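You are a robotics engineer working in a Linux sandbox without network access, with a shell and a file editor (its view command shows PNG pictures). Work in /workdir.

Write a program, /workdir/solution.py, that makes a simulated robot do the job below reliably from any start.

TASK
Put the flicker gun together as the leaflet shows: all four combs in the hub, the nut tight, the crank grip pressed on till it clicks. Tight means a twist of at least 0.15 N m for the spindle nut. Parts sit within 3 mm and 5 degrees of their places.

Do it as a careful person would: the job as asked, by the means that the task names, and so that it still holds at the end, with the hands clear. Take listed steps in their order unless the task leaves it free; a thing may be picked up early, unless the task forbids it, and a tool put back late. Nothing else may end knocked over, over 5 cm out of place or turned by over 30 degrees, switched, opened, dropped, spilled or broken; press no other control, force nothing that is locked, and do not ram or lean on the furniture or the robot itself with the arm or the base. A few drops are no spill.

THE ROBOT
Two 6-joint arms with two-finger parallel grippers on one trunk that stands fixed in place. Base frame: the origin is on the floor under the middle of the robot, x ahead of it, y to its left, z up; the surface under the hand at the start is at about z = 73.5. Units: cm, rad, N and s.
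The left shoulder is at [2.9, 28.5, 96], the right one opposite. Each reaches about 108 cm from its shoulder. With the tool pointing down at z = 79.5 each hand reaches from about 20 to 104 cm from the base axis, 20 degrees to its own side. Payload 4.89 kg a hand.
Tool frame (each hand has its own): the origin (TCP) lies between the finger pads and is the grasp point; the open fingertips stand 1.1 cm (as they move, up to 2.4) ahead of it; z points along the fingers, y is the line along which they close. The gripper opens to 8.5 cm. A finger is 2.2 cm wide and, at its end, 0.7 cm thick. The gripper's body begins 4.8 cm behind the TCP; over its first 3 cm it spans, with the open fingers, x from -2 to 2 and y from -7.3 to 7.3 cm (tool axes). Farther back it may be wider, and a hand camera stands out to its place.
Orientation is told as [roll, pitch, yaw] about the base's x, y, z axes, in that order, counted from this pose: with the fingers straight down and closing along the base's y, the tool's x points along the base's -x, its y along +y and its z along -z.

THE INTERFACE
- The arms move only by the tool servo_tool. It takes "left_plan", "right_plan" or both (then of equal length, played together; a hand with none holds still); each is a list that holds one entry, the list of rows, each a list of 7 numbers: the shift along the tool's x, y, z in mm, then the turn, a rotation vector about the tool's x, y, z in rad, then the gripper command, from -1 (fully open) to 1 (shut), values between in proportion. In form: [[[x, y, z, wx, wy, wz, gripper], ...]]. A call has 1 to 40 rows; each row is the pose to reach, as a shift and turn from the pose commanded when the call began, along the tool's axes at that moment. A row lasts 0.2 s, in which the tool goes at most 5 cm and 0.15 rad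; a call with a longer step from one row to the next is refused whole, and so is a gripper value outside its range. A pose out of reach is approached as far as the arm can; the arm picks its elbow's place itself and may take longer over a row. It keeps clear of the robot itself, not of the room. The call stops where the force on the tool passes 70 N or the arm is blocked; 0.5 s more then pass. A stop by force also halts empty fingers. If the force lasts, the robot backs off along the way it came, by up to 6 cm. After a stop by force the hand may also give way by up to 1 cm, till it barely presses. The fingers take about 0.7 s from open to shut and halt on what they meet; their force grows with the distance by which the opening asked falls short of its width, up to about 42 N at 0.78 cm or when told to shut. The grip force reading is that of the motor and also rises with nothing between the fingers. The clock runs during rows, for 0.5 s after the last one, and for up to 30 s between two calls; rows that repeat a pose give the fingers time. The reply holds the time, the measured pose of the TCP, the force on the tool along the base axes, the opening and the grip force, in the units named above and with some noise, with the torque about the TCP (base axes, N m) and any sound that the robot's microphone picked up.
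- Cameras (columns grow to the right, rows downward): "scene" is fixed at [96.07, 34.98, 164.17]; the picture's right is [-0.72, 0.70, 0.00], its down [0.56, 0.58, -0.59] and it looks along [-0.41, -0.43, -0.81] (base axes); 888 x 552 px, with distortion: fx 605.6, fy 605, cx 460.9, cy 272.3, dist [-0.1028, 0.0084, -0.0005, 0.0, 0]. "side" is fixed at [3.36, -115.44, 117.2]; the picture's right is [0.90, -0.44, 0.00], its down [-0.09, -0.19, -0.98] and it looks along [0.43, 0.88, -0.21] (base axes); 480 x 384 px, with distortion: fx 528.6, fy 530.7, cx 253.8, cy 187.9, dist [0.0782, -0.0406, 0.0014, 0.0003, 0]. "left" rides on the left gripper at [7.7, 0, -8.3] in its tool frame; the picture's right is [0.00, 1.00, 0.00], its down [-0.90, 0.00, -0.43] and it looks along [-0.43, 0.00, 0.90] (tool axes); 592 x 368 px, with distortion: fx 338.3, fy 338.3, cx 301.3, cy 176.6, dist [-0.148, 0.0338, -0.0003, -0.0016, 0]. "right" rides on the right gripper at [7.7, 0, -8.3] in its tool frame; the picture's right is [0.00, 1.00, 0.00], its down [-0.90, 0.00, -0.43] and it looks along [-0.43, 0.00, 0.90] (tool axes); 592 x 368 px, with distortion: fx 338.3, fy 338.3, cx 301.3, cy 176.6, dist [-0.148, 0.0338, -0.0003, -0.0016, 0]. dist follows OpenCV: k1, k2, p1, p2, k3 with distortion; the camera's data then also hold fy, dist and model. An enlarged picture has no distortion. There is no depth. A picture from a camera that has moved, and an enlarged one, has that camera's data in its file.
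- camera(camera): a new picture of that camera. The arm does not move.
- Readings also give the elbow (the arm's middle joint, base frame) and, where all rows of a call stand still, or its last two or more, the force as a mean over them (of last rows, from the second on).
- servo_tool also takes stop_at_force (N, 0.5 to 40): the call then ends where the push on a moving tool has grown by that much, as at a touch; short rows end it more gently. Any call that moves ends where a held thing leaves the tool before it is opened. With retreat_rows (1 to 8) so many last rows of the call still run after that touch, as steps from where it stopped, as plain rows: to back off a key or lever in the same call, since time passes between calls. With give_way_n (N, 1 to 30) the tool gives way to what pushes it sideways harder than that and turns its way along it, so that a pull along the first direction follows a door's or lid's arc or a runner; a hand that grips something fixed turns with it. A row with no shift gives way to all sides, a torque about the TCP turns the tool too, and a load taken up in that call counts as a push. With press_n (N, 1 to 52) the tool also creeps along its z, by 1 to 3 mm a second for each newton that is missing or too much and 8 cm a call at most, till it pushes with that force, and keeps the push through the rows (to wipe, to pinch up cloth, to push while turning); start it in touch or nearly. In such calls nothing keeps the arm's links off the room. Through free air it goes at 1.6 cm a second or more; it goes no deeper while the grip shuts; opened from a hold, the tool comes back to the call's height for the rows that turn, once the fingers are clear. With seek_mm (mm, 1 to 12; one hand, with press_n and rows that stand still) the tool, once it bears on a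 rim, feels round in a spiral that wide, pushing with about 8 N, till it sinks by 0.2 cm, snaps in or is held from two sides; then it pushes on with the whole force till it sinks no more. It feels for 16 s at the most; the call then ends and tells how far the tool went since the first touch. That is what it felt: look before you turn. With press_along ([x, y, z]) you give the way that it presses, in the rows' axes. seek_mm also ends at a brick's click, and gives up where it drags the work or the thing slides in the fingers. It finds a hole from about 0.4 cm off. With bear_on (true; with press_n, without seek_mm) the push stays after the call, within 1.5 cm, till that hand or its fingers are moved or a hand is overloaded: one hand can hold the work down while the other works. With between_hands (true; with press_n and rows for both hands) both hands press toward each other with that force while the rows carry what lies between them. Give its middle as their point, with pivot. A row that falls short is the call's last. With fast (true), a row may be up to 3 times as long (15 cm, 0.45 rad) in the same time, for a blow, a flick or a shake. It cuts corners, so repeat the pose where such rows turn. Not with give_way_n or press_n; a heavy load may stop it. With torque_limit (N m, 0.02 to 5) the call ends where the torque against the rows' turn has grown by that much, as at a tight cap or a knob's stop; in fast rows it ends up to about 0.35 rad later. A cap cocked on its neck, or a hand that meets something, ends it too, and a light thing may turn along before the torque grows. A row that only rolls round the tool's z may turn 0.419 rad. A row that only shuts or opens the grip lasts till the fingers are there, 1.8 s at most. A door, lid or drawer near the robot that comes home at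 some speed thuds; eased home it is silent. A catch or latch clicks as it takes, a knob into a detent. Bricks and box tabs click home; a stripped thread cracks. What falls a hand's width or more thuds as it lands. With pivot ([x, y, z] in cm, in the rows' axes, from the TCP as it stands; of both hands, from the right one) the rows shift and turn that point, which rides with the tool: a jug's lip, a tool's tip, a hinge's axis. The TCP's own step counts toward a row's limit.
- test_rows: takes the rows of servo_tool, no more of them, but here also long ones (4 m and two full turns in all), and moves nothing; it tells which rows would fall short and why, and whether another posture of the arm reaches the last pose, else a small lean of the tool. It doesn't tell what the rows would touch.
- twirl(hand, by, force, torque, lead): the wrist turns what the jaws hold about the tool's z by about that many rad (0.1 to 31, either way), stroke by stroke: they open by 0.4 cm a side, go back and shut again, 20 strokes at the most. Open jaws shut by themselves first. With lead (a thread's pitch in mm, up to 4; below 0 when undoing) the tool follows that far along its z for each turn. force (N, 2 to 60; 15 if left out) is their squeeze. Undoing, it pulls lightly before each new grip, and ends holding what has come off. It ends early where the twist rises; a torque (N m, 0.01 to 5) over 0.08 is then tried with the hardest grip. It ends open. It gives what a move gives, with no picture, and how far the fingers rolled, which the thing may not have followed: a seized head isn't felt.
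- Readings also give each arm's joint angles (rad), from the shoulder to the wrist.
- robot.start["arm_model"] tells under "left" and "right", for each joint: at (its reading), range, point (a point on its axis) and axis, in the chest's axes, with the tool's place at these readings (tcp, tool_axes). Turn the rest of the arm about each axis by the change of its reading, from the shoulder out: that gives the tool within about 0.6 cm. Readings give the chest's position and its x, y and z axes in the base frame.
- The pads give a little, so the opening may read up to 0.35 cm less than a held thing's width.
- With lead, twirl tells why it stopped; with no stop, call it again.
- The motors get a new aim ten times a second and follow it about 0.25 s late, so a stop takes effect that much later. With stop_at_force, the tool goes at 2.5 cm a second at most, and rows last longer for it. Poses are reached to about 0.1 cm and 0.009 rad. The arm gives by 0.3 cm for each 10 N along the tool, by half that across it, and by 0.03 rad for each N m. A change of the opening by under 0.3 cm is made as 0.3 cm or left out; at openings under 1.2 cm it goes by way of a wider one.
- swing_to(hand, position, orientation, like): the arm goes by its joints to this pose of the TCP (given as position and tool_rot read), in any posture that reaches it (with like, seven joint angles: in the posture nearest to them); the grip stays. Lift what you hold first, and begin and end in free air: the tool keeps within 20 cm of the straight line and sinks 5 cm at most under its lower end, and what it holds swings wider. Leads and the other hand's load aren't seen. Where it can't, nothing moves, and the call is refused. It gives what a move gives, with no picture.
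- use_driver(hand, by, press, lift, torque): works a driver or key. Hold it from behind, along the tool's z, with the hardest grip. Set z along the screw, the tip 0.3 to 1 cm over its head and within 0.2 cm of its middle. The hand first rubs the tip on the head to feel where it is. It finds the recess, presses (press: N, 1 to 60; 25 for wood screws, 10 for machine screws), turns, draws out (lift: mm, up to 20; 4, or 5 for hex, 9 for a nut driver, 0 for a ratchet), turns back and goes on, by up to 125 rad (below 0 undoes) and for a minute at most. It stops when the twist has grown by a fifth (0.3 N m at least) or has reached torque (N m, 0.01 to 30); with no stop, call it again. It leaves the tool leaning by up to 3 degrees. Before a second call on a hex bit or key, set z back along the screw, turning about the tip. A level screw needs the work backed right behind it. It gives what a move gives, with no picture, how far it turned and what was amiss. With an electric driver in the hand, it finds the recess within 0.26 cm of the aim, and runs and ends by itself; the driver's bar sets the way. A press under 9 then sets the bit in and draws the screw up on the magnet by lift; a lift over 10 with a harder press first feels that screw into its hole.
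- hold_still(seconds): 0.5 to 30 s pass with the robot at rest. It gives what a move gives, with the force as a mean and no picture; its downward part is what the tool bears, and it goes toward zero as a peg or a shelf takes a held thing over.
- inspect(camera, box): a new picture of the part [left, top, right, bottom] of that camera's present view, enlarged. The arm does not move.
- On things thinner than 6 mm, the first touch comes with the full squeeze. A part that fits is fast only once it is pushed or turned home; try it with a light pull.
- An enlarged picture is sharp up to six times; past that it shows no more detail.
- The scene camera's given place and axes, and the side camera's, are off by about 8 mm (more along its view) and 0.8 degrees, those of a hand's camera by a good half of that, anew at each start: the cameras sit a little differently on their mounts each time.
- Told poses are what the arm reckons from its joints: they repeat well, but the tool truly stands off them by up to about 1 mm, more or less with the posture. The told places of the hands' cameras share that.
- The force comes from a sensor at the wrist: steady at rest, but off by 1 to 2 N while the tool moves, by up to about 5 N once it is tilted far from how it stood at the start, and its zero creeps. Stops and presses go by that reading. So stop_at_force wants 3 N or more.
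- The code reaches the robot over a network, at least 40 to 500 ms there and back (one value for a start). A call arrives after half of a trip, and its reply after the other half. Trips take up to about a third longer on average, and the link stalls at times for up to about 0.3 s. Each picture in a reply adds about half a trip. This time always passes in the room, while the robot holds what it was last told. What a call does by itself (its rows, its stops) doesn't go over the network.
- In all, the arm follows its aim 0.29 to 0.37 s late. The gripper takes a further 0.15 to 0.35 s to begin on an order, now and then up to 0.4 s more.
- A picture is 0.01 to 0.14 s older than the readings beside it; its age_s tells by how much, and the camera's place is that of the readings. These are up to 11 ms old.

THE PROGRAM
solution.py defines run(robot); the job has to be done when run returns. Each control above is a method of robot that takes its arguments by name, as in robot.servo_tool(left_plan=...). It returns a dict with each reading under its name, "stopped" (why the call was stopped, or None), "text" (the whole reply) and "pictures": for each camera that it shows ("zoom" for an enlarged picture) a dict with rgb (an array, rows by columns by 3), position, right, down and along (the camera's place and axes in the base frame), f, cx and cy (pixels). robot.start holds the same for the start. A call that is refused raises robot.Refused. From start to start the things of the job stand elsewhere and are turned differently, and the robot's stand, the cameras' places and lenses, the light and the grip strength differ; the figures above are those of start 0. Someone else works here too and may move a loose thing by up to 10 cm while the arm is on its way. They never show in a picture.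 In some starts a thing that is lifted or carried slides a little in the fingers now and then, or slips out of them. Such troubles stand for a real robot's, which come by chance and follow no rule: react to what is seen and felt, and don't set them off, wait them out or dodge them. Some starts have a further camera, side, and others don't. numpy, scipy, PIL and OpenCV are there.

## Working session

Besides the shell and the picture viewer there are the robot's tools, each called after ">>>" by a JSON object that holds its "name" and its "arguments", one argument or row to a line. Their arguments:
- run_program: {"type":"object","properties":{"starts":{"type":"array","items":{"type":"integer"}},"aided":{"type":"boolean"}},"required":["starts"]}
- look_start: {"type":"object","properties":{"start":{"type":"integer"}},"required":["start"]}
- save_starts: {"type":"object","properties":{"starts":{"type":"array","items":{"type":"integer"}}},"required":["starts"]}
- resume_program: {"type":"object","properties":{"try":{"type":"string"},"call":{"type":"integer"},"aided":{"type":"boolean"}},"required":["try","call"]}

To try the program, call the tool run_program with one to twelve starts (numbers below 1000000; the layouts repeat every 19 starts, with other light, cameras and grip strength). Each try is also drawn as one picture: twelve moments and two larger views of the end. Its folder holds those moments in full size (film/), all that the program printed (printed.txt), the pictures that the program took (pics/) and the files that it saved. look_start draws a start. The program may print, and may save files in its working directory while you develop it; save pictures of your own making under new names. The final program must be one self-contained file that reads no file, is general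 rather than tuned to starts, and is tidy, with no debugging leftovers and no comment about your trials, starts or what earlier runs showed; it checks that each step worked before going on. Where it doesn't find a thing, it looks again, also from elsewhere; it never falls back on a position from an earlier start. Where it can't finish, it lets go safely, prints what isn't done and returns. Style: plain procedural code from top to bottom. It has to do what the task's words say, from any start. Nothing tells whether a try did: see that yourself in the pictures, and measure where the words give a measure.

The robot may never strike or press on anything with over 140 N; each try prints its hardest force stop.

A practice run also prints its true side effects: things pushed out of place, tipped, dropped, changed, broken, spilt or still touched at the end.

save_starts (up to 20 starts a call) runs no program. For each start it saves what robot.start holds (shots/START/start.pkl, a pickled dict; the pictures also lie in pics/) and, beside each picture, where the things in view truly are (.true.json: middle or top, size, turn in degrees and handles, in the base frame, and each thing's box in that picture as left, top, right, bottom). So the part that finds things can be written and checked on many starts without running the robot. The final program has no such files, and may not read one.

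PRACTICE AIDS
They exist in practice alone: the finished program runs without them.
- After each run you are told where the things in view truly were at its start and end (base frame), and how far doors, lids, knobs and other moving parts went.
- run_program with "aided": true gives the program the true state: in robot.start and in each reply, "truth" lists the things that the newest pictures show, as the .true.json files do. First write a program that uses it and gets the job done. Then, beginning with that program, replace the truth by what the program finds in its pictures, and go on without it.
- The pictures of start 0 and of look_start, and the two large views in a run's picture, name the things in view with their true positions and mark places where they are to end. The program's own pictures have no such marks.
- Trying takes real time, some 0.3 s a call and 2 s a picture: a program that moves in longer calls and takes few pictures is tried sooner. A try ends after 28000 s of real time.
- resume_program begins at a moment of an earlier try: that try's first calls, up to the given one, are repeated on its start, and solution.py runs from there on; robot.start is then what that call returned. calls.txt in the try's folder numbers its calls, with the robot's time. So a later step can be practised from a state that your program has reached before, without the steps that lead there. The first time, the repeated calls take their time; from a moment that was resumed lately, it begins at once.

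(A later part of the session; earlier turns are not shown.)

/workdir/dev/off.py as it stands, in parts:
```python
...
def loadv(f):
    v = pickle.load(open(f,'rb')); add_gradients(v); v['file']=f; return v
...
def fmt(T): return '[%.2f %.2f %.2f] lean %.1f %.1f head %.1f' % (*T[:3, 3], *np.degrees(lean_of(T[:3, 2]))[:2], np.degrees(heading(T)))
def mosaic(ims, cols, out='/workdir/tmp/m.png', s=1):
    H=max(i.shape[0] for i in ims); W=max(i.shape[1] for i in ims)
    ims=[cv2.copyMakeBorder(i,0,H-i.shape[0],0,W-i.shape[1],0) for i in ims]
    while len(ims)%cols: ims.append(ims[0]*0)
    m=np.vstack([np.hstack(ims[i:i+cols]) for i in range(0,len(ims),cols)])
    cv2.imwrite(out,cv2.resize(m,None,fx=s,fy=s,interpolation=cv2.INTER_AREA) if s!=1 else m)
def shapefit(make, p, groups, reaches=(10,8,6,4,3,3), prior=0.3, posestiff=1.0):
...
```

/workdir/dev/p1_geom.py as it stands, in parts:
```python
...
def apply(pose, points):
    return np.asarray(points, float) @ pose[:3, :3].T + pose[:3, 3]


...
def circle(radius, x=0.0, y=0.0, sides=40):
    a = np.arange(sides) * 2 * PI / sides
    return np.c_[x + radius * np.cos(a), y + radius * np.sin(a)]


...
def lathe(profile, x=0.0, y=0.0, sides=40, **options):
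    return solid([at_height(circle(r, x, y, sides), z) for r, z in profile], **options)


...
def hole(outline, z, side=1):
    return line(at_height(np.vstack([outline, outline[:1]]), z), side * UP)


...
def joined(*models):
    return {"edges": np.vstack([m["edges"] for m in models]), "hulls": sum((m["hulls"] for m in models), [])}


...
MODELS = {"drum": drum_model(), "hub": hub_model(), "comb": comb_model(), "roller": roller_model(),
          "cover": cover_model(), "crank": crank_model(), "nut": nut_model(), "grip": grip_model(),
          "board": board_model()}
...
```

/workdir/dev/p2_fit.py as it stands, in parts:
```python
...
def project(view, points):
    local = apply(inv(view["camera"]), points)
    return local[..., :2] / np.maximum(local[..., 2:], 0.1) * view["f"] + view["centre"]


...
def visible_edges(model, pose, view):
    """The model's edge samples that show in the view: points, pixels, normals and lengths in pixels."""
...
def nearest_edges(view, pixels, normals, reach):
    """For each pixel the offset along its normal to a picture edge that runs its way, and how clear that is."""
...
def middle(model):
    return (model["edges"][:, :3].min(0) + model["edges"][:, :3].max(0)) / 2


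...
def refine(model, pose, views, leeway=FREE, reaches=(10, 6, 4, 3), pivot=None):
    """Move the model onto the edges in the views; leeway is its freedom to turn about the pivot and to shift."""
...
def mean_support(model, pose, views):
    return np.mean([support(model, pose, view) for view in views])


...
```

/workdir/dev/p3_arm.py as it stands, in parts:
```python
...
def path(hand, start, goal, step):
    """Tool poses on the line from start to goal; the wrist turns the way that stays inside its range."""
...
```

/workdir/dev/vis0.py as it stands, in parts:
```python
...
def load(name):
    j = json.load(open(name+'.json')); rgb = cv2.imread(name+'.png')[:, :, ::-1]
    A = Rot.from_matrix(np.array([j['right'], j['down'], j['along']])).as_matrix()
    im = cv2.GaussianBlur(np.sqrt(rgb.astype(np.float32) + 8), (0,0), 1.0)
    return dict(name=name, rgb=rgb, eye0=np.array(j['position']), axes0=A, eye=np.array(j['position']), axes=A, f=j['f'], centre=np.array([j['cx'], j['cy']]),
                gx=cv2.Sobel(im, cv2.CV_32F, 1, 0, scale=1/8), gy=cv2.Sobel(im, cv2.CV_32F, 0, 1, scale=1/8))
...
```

```bash
cd /workdir; cat > tmp/nutv.py <<'E'
exec(open('/workdir/dev/off.py').read())
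exec(open('/workdir/tmp/sightf.py').read())
groups=[]; ims=[]
for f in sorted(glob.glob('runs/01[01]_*/*%s_take.pkl'%sys.argv[1])):
    d=os.path.dirname(f); k=int(f.split('/v')[-1][:3])
    vs=[loadv(glob.glob(d+'/v%03d*.pkl'%j)[0]) for j in (k-2,k-1,k)]
    t=[t for t in vs[-1]['loose'] if t['name']==sys.argv[1]][0]
    P=refine(MODELS[sys.argv[1]],t['pose'],vs); groups.append([P,vs])
    for v in vs:
        c=project(v,apply(P,middle(MODELS[sys.argv[1]]))); sc=v['f']/norm(v['camera'][:3,3]-P[:3,3]); z=100/sc
        M=np.array([[z,0,180-z*c[0]],[0,z,180-z*c[1]]])
        im=cv2.warpAffine((255*(v['rgb'][:,:,::-1]/255.)**0.7).astype(np.uint8),M,(360,360),flags=cv2.INTER_CUBIC)
        pts,px,nr,ln=visible_edges(MODELS[sys.argv[1]],P,v); off,cl=nearest_edges(v,px,nr,3)
        for p,n,o,cc in zip(px,nr,off,cl):
            a=M@np.r_[p,1]; cv2.circle(im,tuple((a*16).astype(int)),20,(0,255,0) if cc>0.5 and abs(o)<1.2 else (0,0,255),-1,cv2.LINE_AA,4)
        ims.append(im)
pickle.dump(groups,open('tmp/groups.pkl','wb'))
mosaic(ims[:15],5)
E
python3 tmp/nutv.py nut
```

```text
(no output)
```

View /workdir/tmp/m.png

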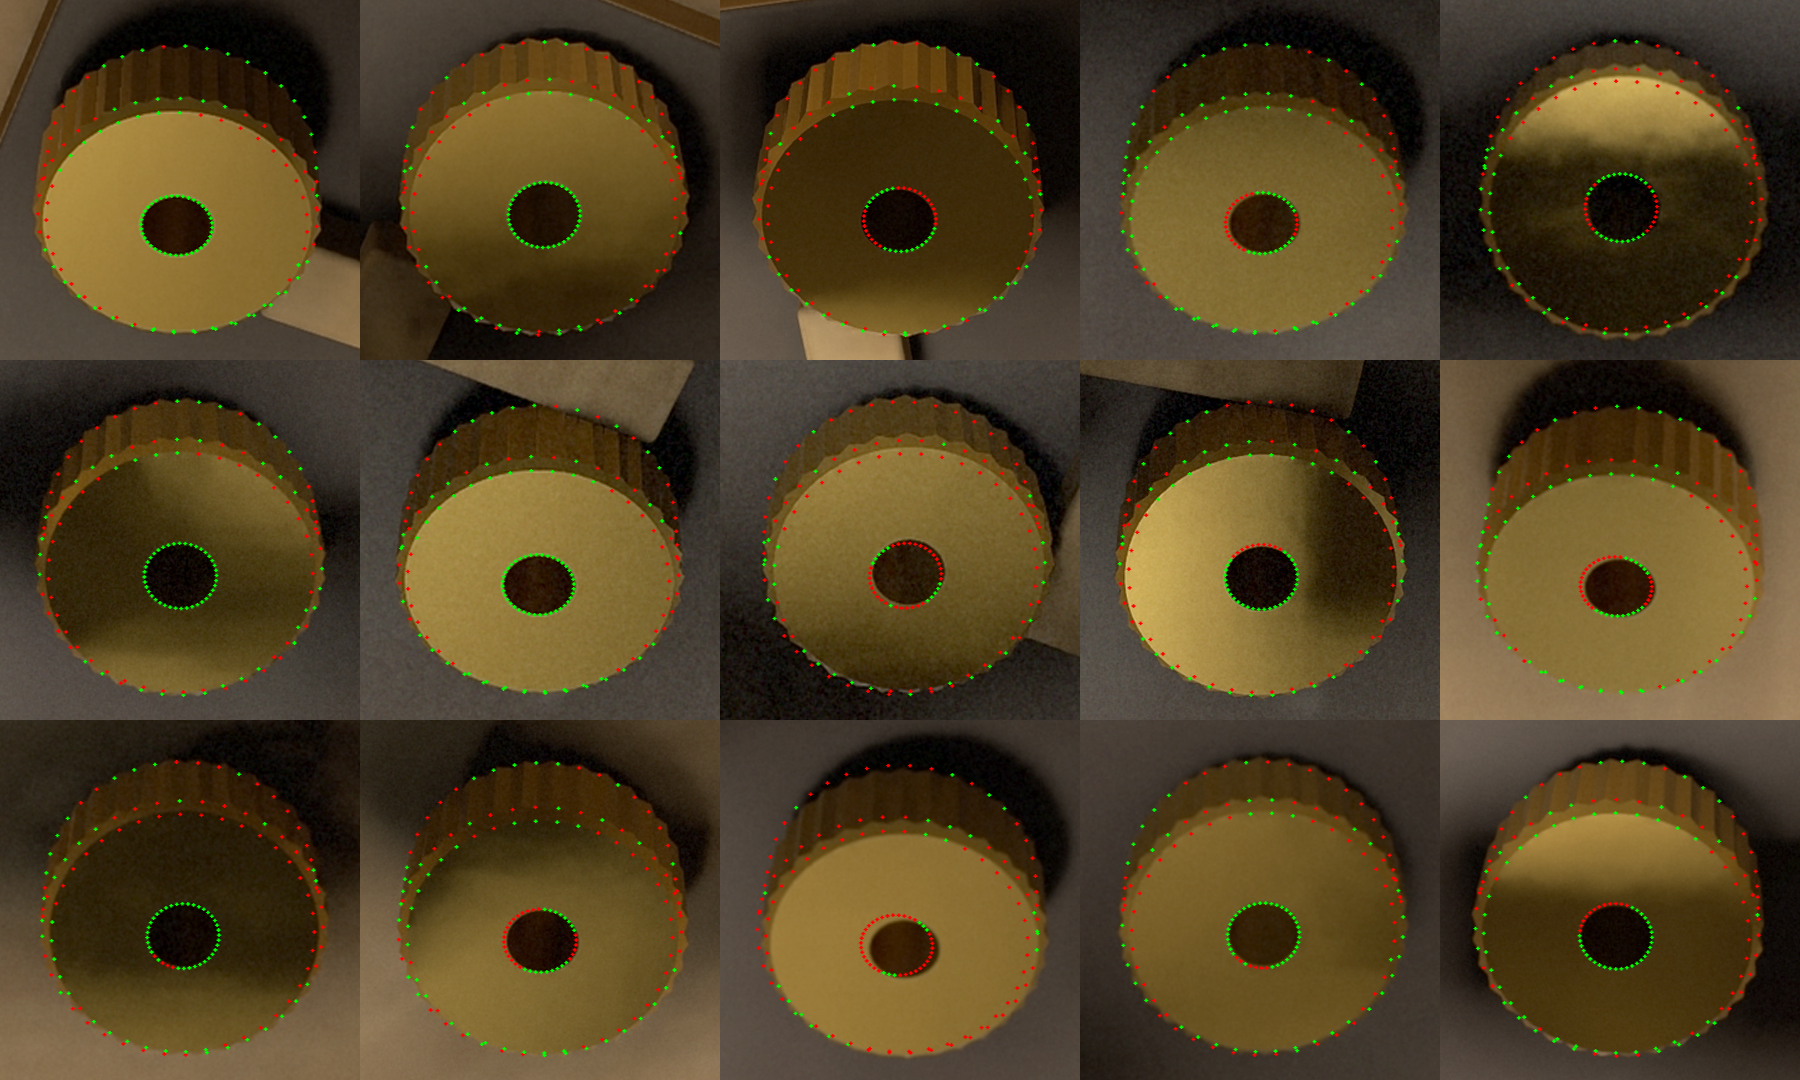

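```bash
cd /workdir; cat > tmp/nutfit.py <<'E'
exec(open('/workdir/dev/off.py').read())
groups=pickle.load(open('tmp/groups.pkl','rb'))
def make(p):
    r,z1,z2,rt,zt,rh=p
    return joined(lathe([(0.8, 0), (0.8, z1)], top=False), lathe([(r, z1), (r, z2), (rt, zt)]), hole(circle(rh), zt), hole(circle(rh), 0, -1))
p=[1.33,0.5,1.5,1.27,1.6,0.333]
q0=[mean_support(MODELS['nut'],g[0],g[1]) for g in groups]
p=shapefit(make,p,groups,reaches=(5,4,3,3,3),prior=[0.1,0.1,0.1,0.1,0.001,0.1])
print(p.round(3)); m=make(p)
print(np.round(q0,2),np.round([mean_support(m,g[0],g[1]) for g in groups],2),[fmt(g[0]) for g in groups])
E
python3 tmp/nutfit.py; python3 tmp/nutv.py crank
```

```text
Traceback (most recent call last):
  File "/workdir/tmp/nutfit.py", line 8, in <module>
    p=shapefit(make,p,groups,reaches=(5,4,3,3,3),prior=[0.1,0.1,0.1,0.1,0.001,0.1])
  File "<string>", line 29, in shapefit
ValueError: operands could not be broadcast together with shapes (560,13) (600,13) 
```

```bash
cd /workdir; sed -i 's/z1)\], top=False)/z1)], top=False, gap=0.27)/; s/(rt, zt)\])/(rt, zt)], gap=0.27)/' tmp/nutfit.py; python3 tmp/nutv.py nut; python3 tmp/nutfit.py; python3 tmp/nutv.py crank
```

```text
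[1.343 0.591 1.375 1.251 1.6   0.33 ]
[0.55 0.56 0.5  0.53 0.49] [0.76 0.66 0.64 0.69 0.61] ['[48.61 22.30 74.44] lean -0.2 -0.3 head -179.6', '[50.79 6.48 74.54] lean 0.2 -0.3 head -139.1', '[63.45 29.62 74.54] lean 0.1 -0.3 head 1.1', '[41.89 6.01 73.58] lean -0.0 -0.0 head -154.9', '[61.14 27.05 74.45] lean 0.5 0.9 head 101.1']
```

View /workdir/tmp/m.png

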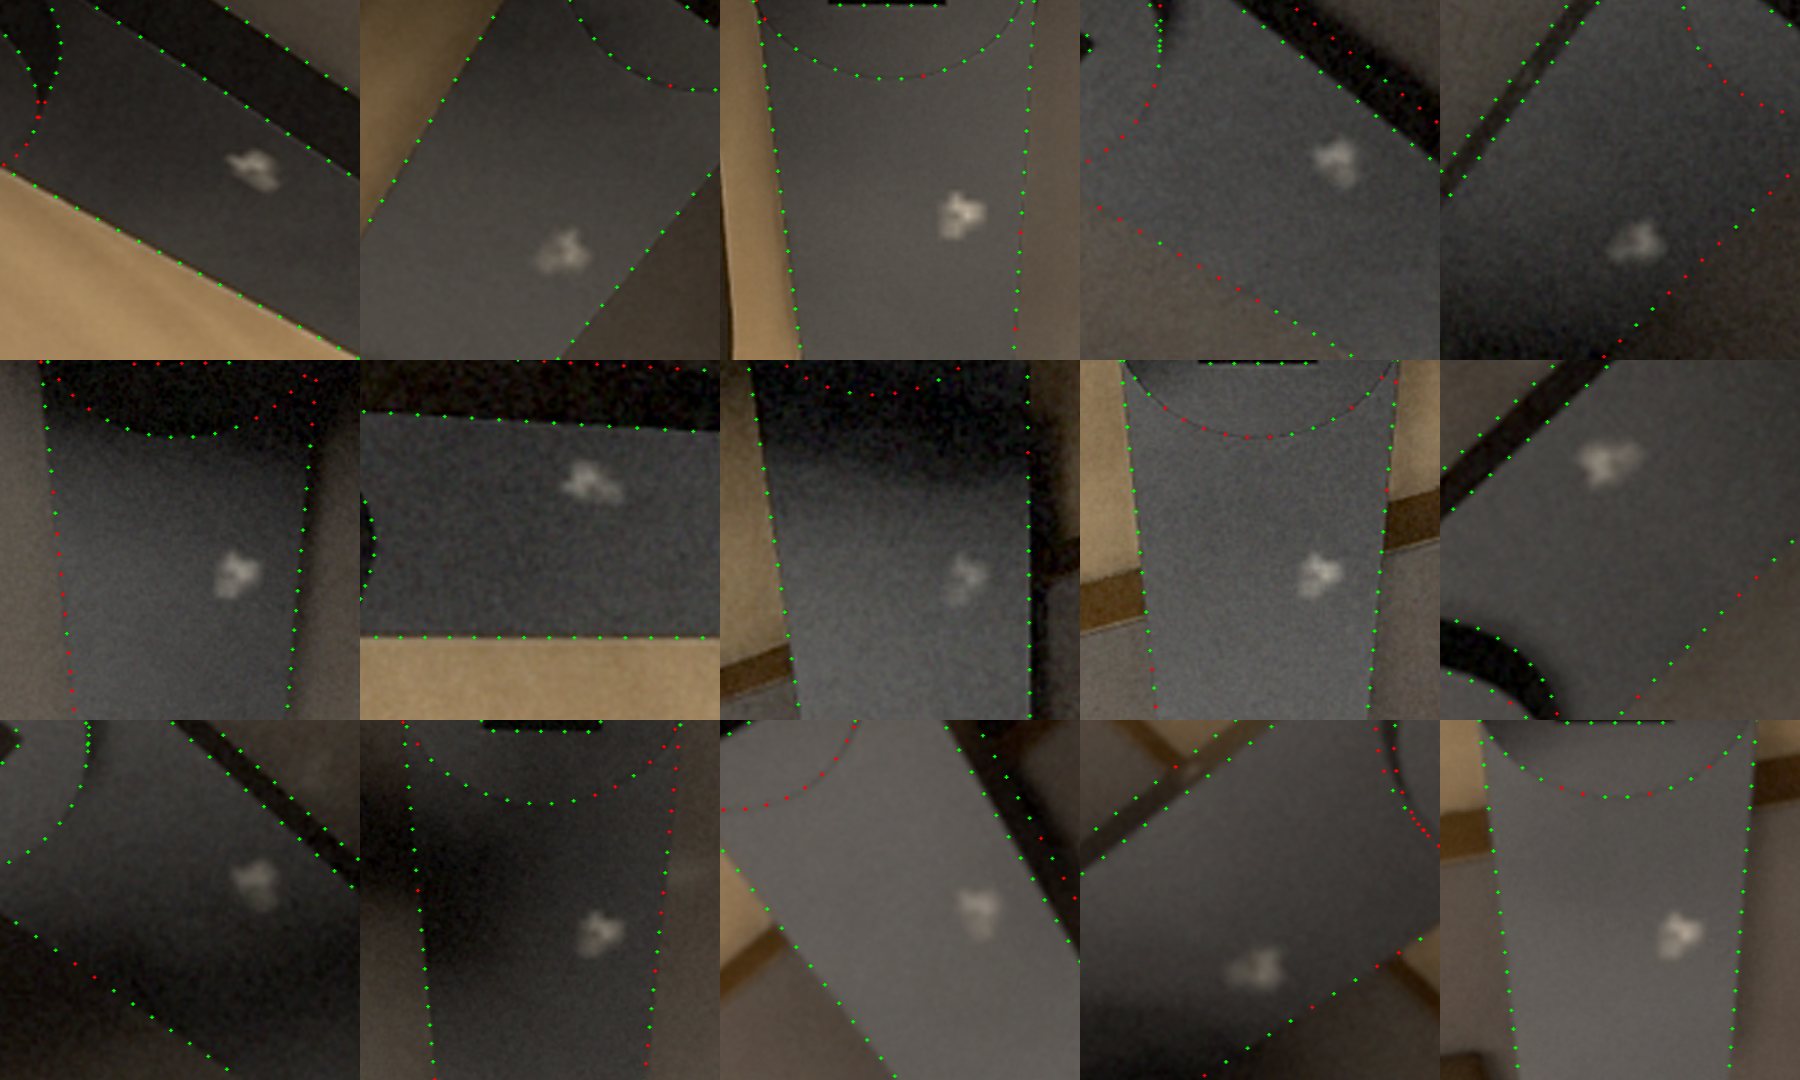

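```bash
cd /workdir; grep -h "   > " runs/011_*/printed.txt | sed 's/^\[[^]]*\] *//' | sed 's/[0-9.]\+/N/g' | sort | uniq -c | sort -rn | cut -c1-420 | head -20; grep -B6 -A3 "left the tool" runs/011_start21/printed.txt | cut -c1-250; grep -A22 "== nut" runs/011_start0/printed.txt | cut -c1-260
```

```text
     15 > twirl ['fingers rolled: N', 'strokes: N'] 
     14 > camera ['taken'] 
      5 > twirl ['fingers rolled: N', 'strokes: N', 'stopped: the twist at the wrist rose to the torque asked for'] 
      5 > servo_tool ['heard: snap'] N
      1 > servo_tool ['heard: thud', 'stopped in row N (left hand): the held thing left the tool; the commanded pose is now the measured one'] 
[509|522|c235] == cover
[529|535|c241]    inspect_gun gun q 0.79 change [0.10 0.04 0.09] lean 0.0 0.0 head -0.0 v061
[539|543|c247]    search cover q 0.95 [70.41 46.55 75.06] lean -4.6 0.1 head 104.8 centre [70.81 45.13 76.02] true [([70.8, 45.0, 76.0], 15.0, 5)] v063
[539|543|c247]    plan left cost 0.5 grasp [-0.00 0.00 2.92] lean -0.0 -0.0 head -67.5 seat 0 | pick tilt 5 str 53.8 roll -0.34 | put tilt 0 str 59.1 roll 0.90 cpu 0.1
[548|549|c251]    take cover q 0.95 change [0.02 -0.02 -0.01] lean -0.0 -0.1 head -0.0 v064
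[555|553|c254]    lower False [70.47 46.79 77.99] F [0.4, -0.5, 0.0] M [0.06, 0.08, 0.0] w 5.25 []
[561|563|c257]    > servo_tool ['heard: thud', 'stopped in row 7 (left hand): the held thing left the tool; the commanded pose is now the measured one'] 
[561|563|c257] TROUBLE cover the left arm stopped 29.4 cm short of its goal: stopped in row 7 (left hand): the held thing left the tool; the commanded pose is now the measured one
[561|565|c258]    > camera ['taken'] 
[561|565|c258]    truth [('cover', [70.7, 42.5, 76.0], 9.0, 0)]

[684|689|c300] == nut
[700|699|c306]    search nut q 0.64 [48.67 22.28 74.44] lean -1.3 -2.9 head 171.9 centre [48.63 22.29 75.23] true [([48.6, 22.2, 75.2], 175.0, 0)] v077
[700|699|c306]    plan left cost 0.4 grasp [0.00 -0.00 2.87] lean 0.0 0.0 head 179.5 seat 10 | pick tilt 3 str 33.8 roll 0.02 | put tilt 0 str 66.7 roll 0.04 cpu 0.1
[710|705|c310]    take nut q 0.53 change [-0.00 0.02 0.01] lean 0.0 -0.1 head -0.0 v078
[716|708|c312]    lower False [48.53 22.32 77.3 ] F [-0.7, 0.9, 0.7] M [-0.14, -0.09, -0.02] w 4.24 []
[724|720|c316]    check_hold nut q 0.63 change [0.18 0.00 0.17] lean -0.0 -2.0 head -0.0 v079
[724|720|c316]    hold taken 0.59 0.63 [-0.02 0.02 0.01] lean -0.0 -0.0 head -0.0 w 2.68 [([65.2, -3.9, 90.7], 154.0, 3)] believed [65.21 -3.89 90.72]
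[724|721|c317]    check_seat gun q 0.63 change [0.01 -0.01 0.00] lean 0.0 -0.0 head 0.0 v080
[734|731|c324]    lower True [-0.00 0.01 1.15] lean -0.1 0.3 head 0.2 F [-0.9, 1.8, 0.3] M [-0.26, -0.16, -0.02] w 2.68 ["stopped in row 11 (left hand): the force on the tool changed by as much as was asked; the commanded pose now lies on the row's line, as fa
[736|736|c325]    lower True [-0.00 0.01 1.15] lean -0.1 0.3 head 0.2 F [-1.0, 1.6, 0.2] M [-0.25, -0.19, -0.02] w 2.68 ["stopped in row 6 (left hand): the force on the tool changed by as much as was asked; the commanded pose now lies on the row's line, as far
[742|744|c330]    lower True [0.10 0.00 1.17] lean 0.3 -0.1 head 1.5 F [-1.2, 0.7, 0.8] M [-0.11, -0.18, -0.01] w 2.68 ["stopped in row 9 (left hand): the force on the tool changed by as much as was asked; the commanded pose now lies on the row's line, as far 
[744|748|c331]    lower True [0.10 -0.00 1.17] lean 0.2 -0.1 head 1.6 F [-0.8, 0.4, 0.6] M [-0.08, -0.16, -0.01] w 2.68 ["stopped in row 6 (left hand): the force on the tool changed by as much as was asked; the commanded pose now lies on the row's line, as far
[753|757|c338]    lower True [0.02 0.10 1.16] lean -0.2 0.0 head -1.6 F [-1.4, 0.0, 0.3] M [0.0, -0.24, -0.01] w 2.68 ["stopped in row 9 (left hand): the force on the tool changed by as much as was asked; the commanded pose now lies on the row's line, as far a
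[755|761|c339]    lower True [0.02 0.10 1.16] lean -0.2 0.0 head -1.6 F [-1.1, 0.2, 0.6] M [-0.04, -0.22, -0.01] w 2.68 ["stopped in row 6 (left hand): the force on the tool changed by as much as was asked; the commanded pose now lies on the row's line, as far
[764|771|c346]    lower True [-0.05 0.05 0.68] lean -0.1 -0.0 head 0.0 F [-1.8, -0.3, 1.1] M [-0.04, -0.23, -0.03] w 2.68 ["stopped in row 12 (left hand): the force on the tool changed by as much as was asked; the commanded pose now lies on the row's line, as 
[808|842|c347]    > twirl ['fingers rolled: 12.008', 'strokes: 5'] 
[862|923|c348]    > twirl ['fingers rolled: 12.008', 'strokes: 5'] 
[914|1008|c349]    > twirl ['fingers rolled: 12.008', 'strokes: 5'] 
[943|1063|c350]    > twirl ['fingers rolled: 3.683', 'strokes: 3', 'stopped: the twist at the wrist rose to the torque asked for'] 
[957|1073|c357]    inspect_gun gun q 0.80 change [-0.04 0.11 0.04] lean 0.0 -0.0 head 0.1 v082
[957|1073|c357]    measured nut q 0.78 [-0.04 0.02 -0.00] lean 0.4 0.1 head 0.0
[957|1073|c357]    true [([65.4, -3.9, 87.6], 20.0, 0)] [([63.9, -6.5, 81.1], -89.0, 0)]
[957|1073|c357] == grip
```

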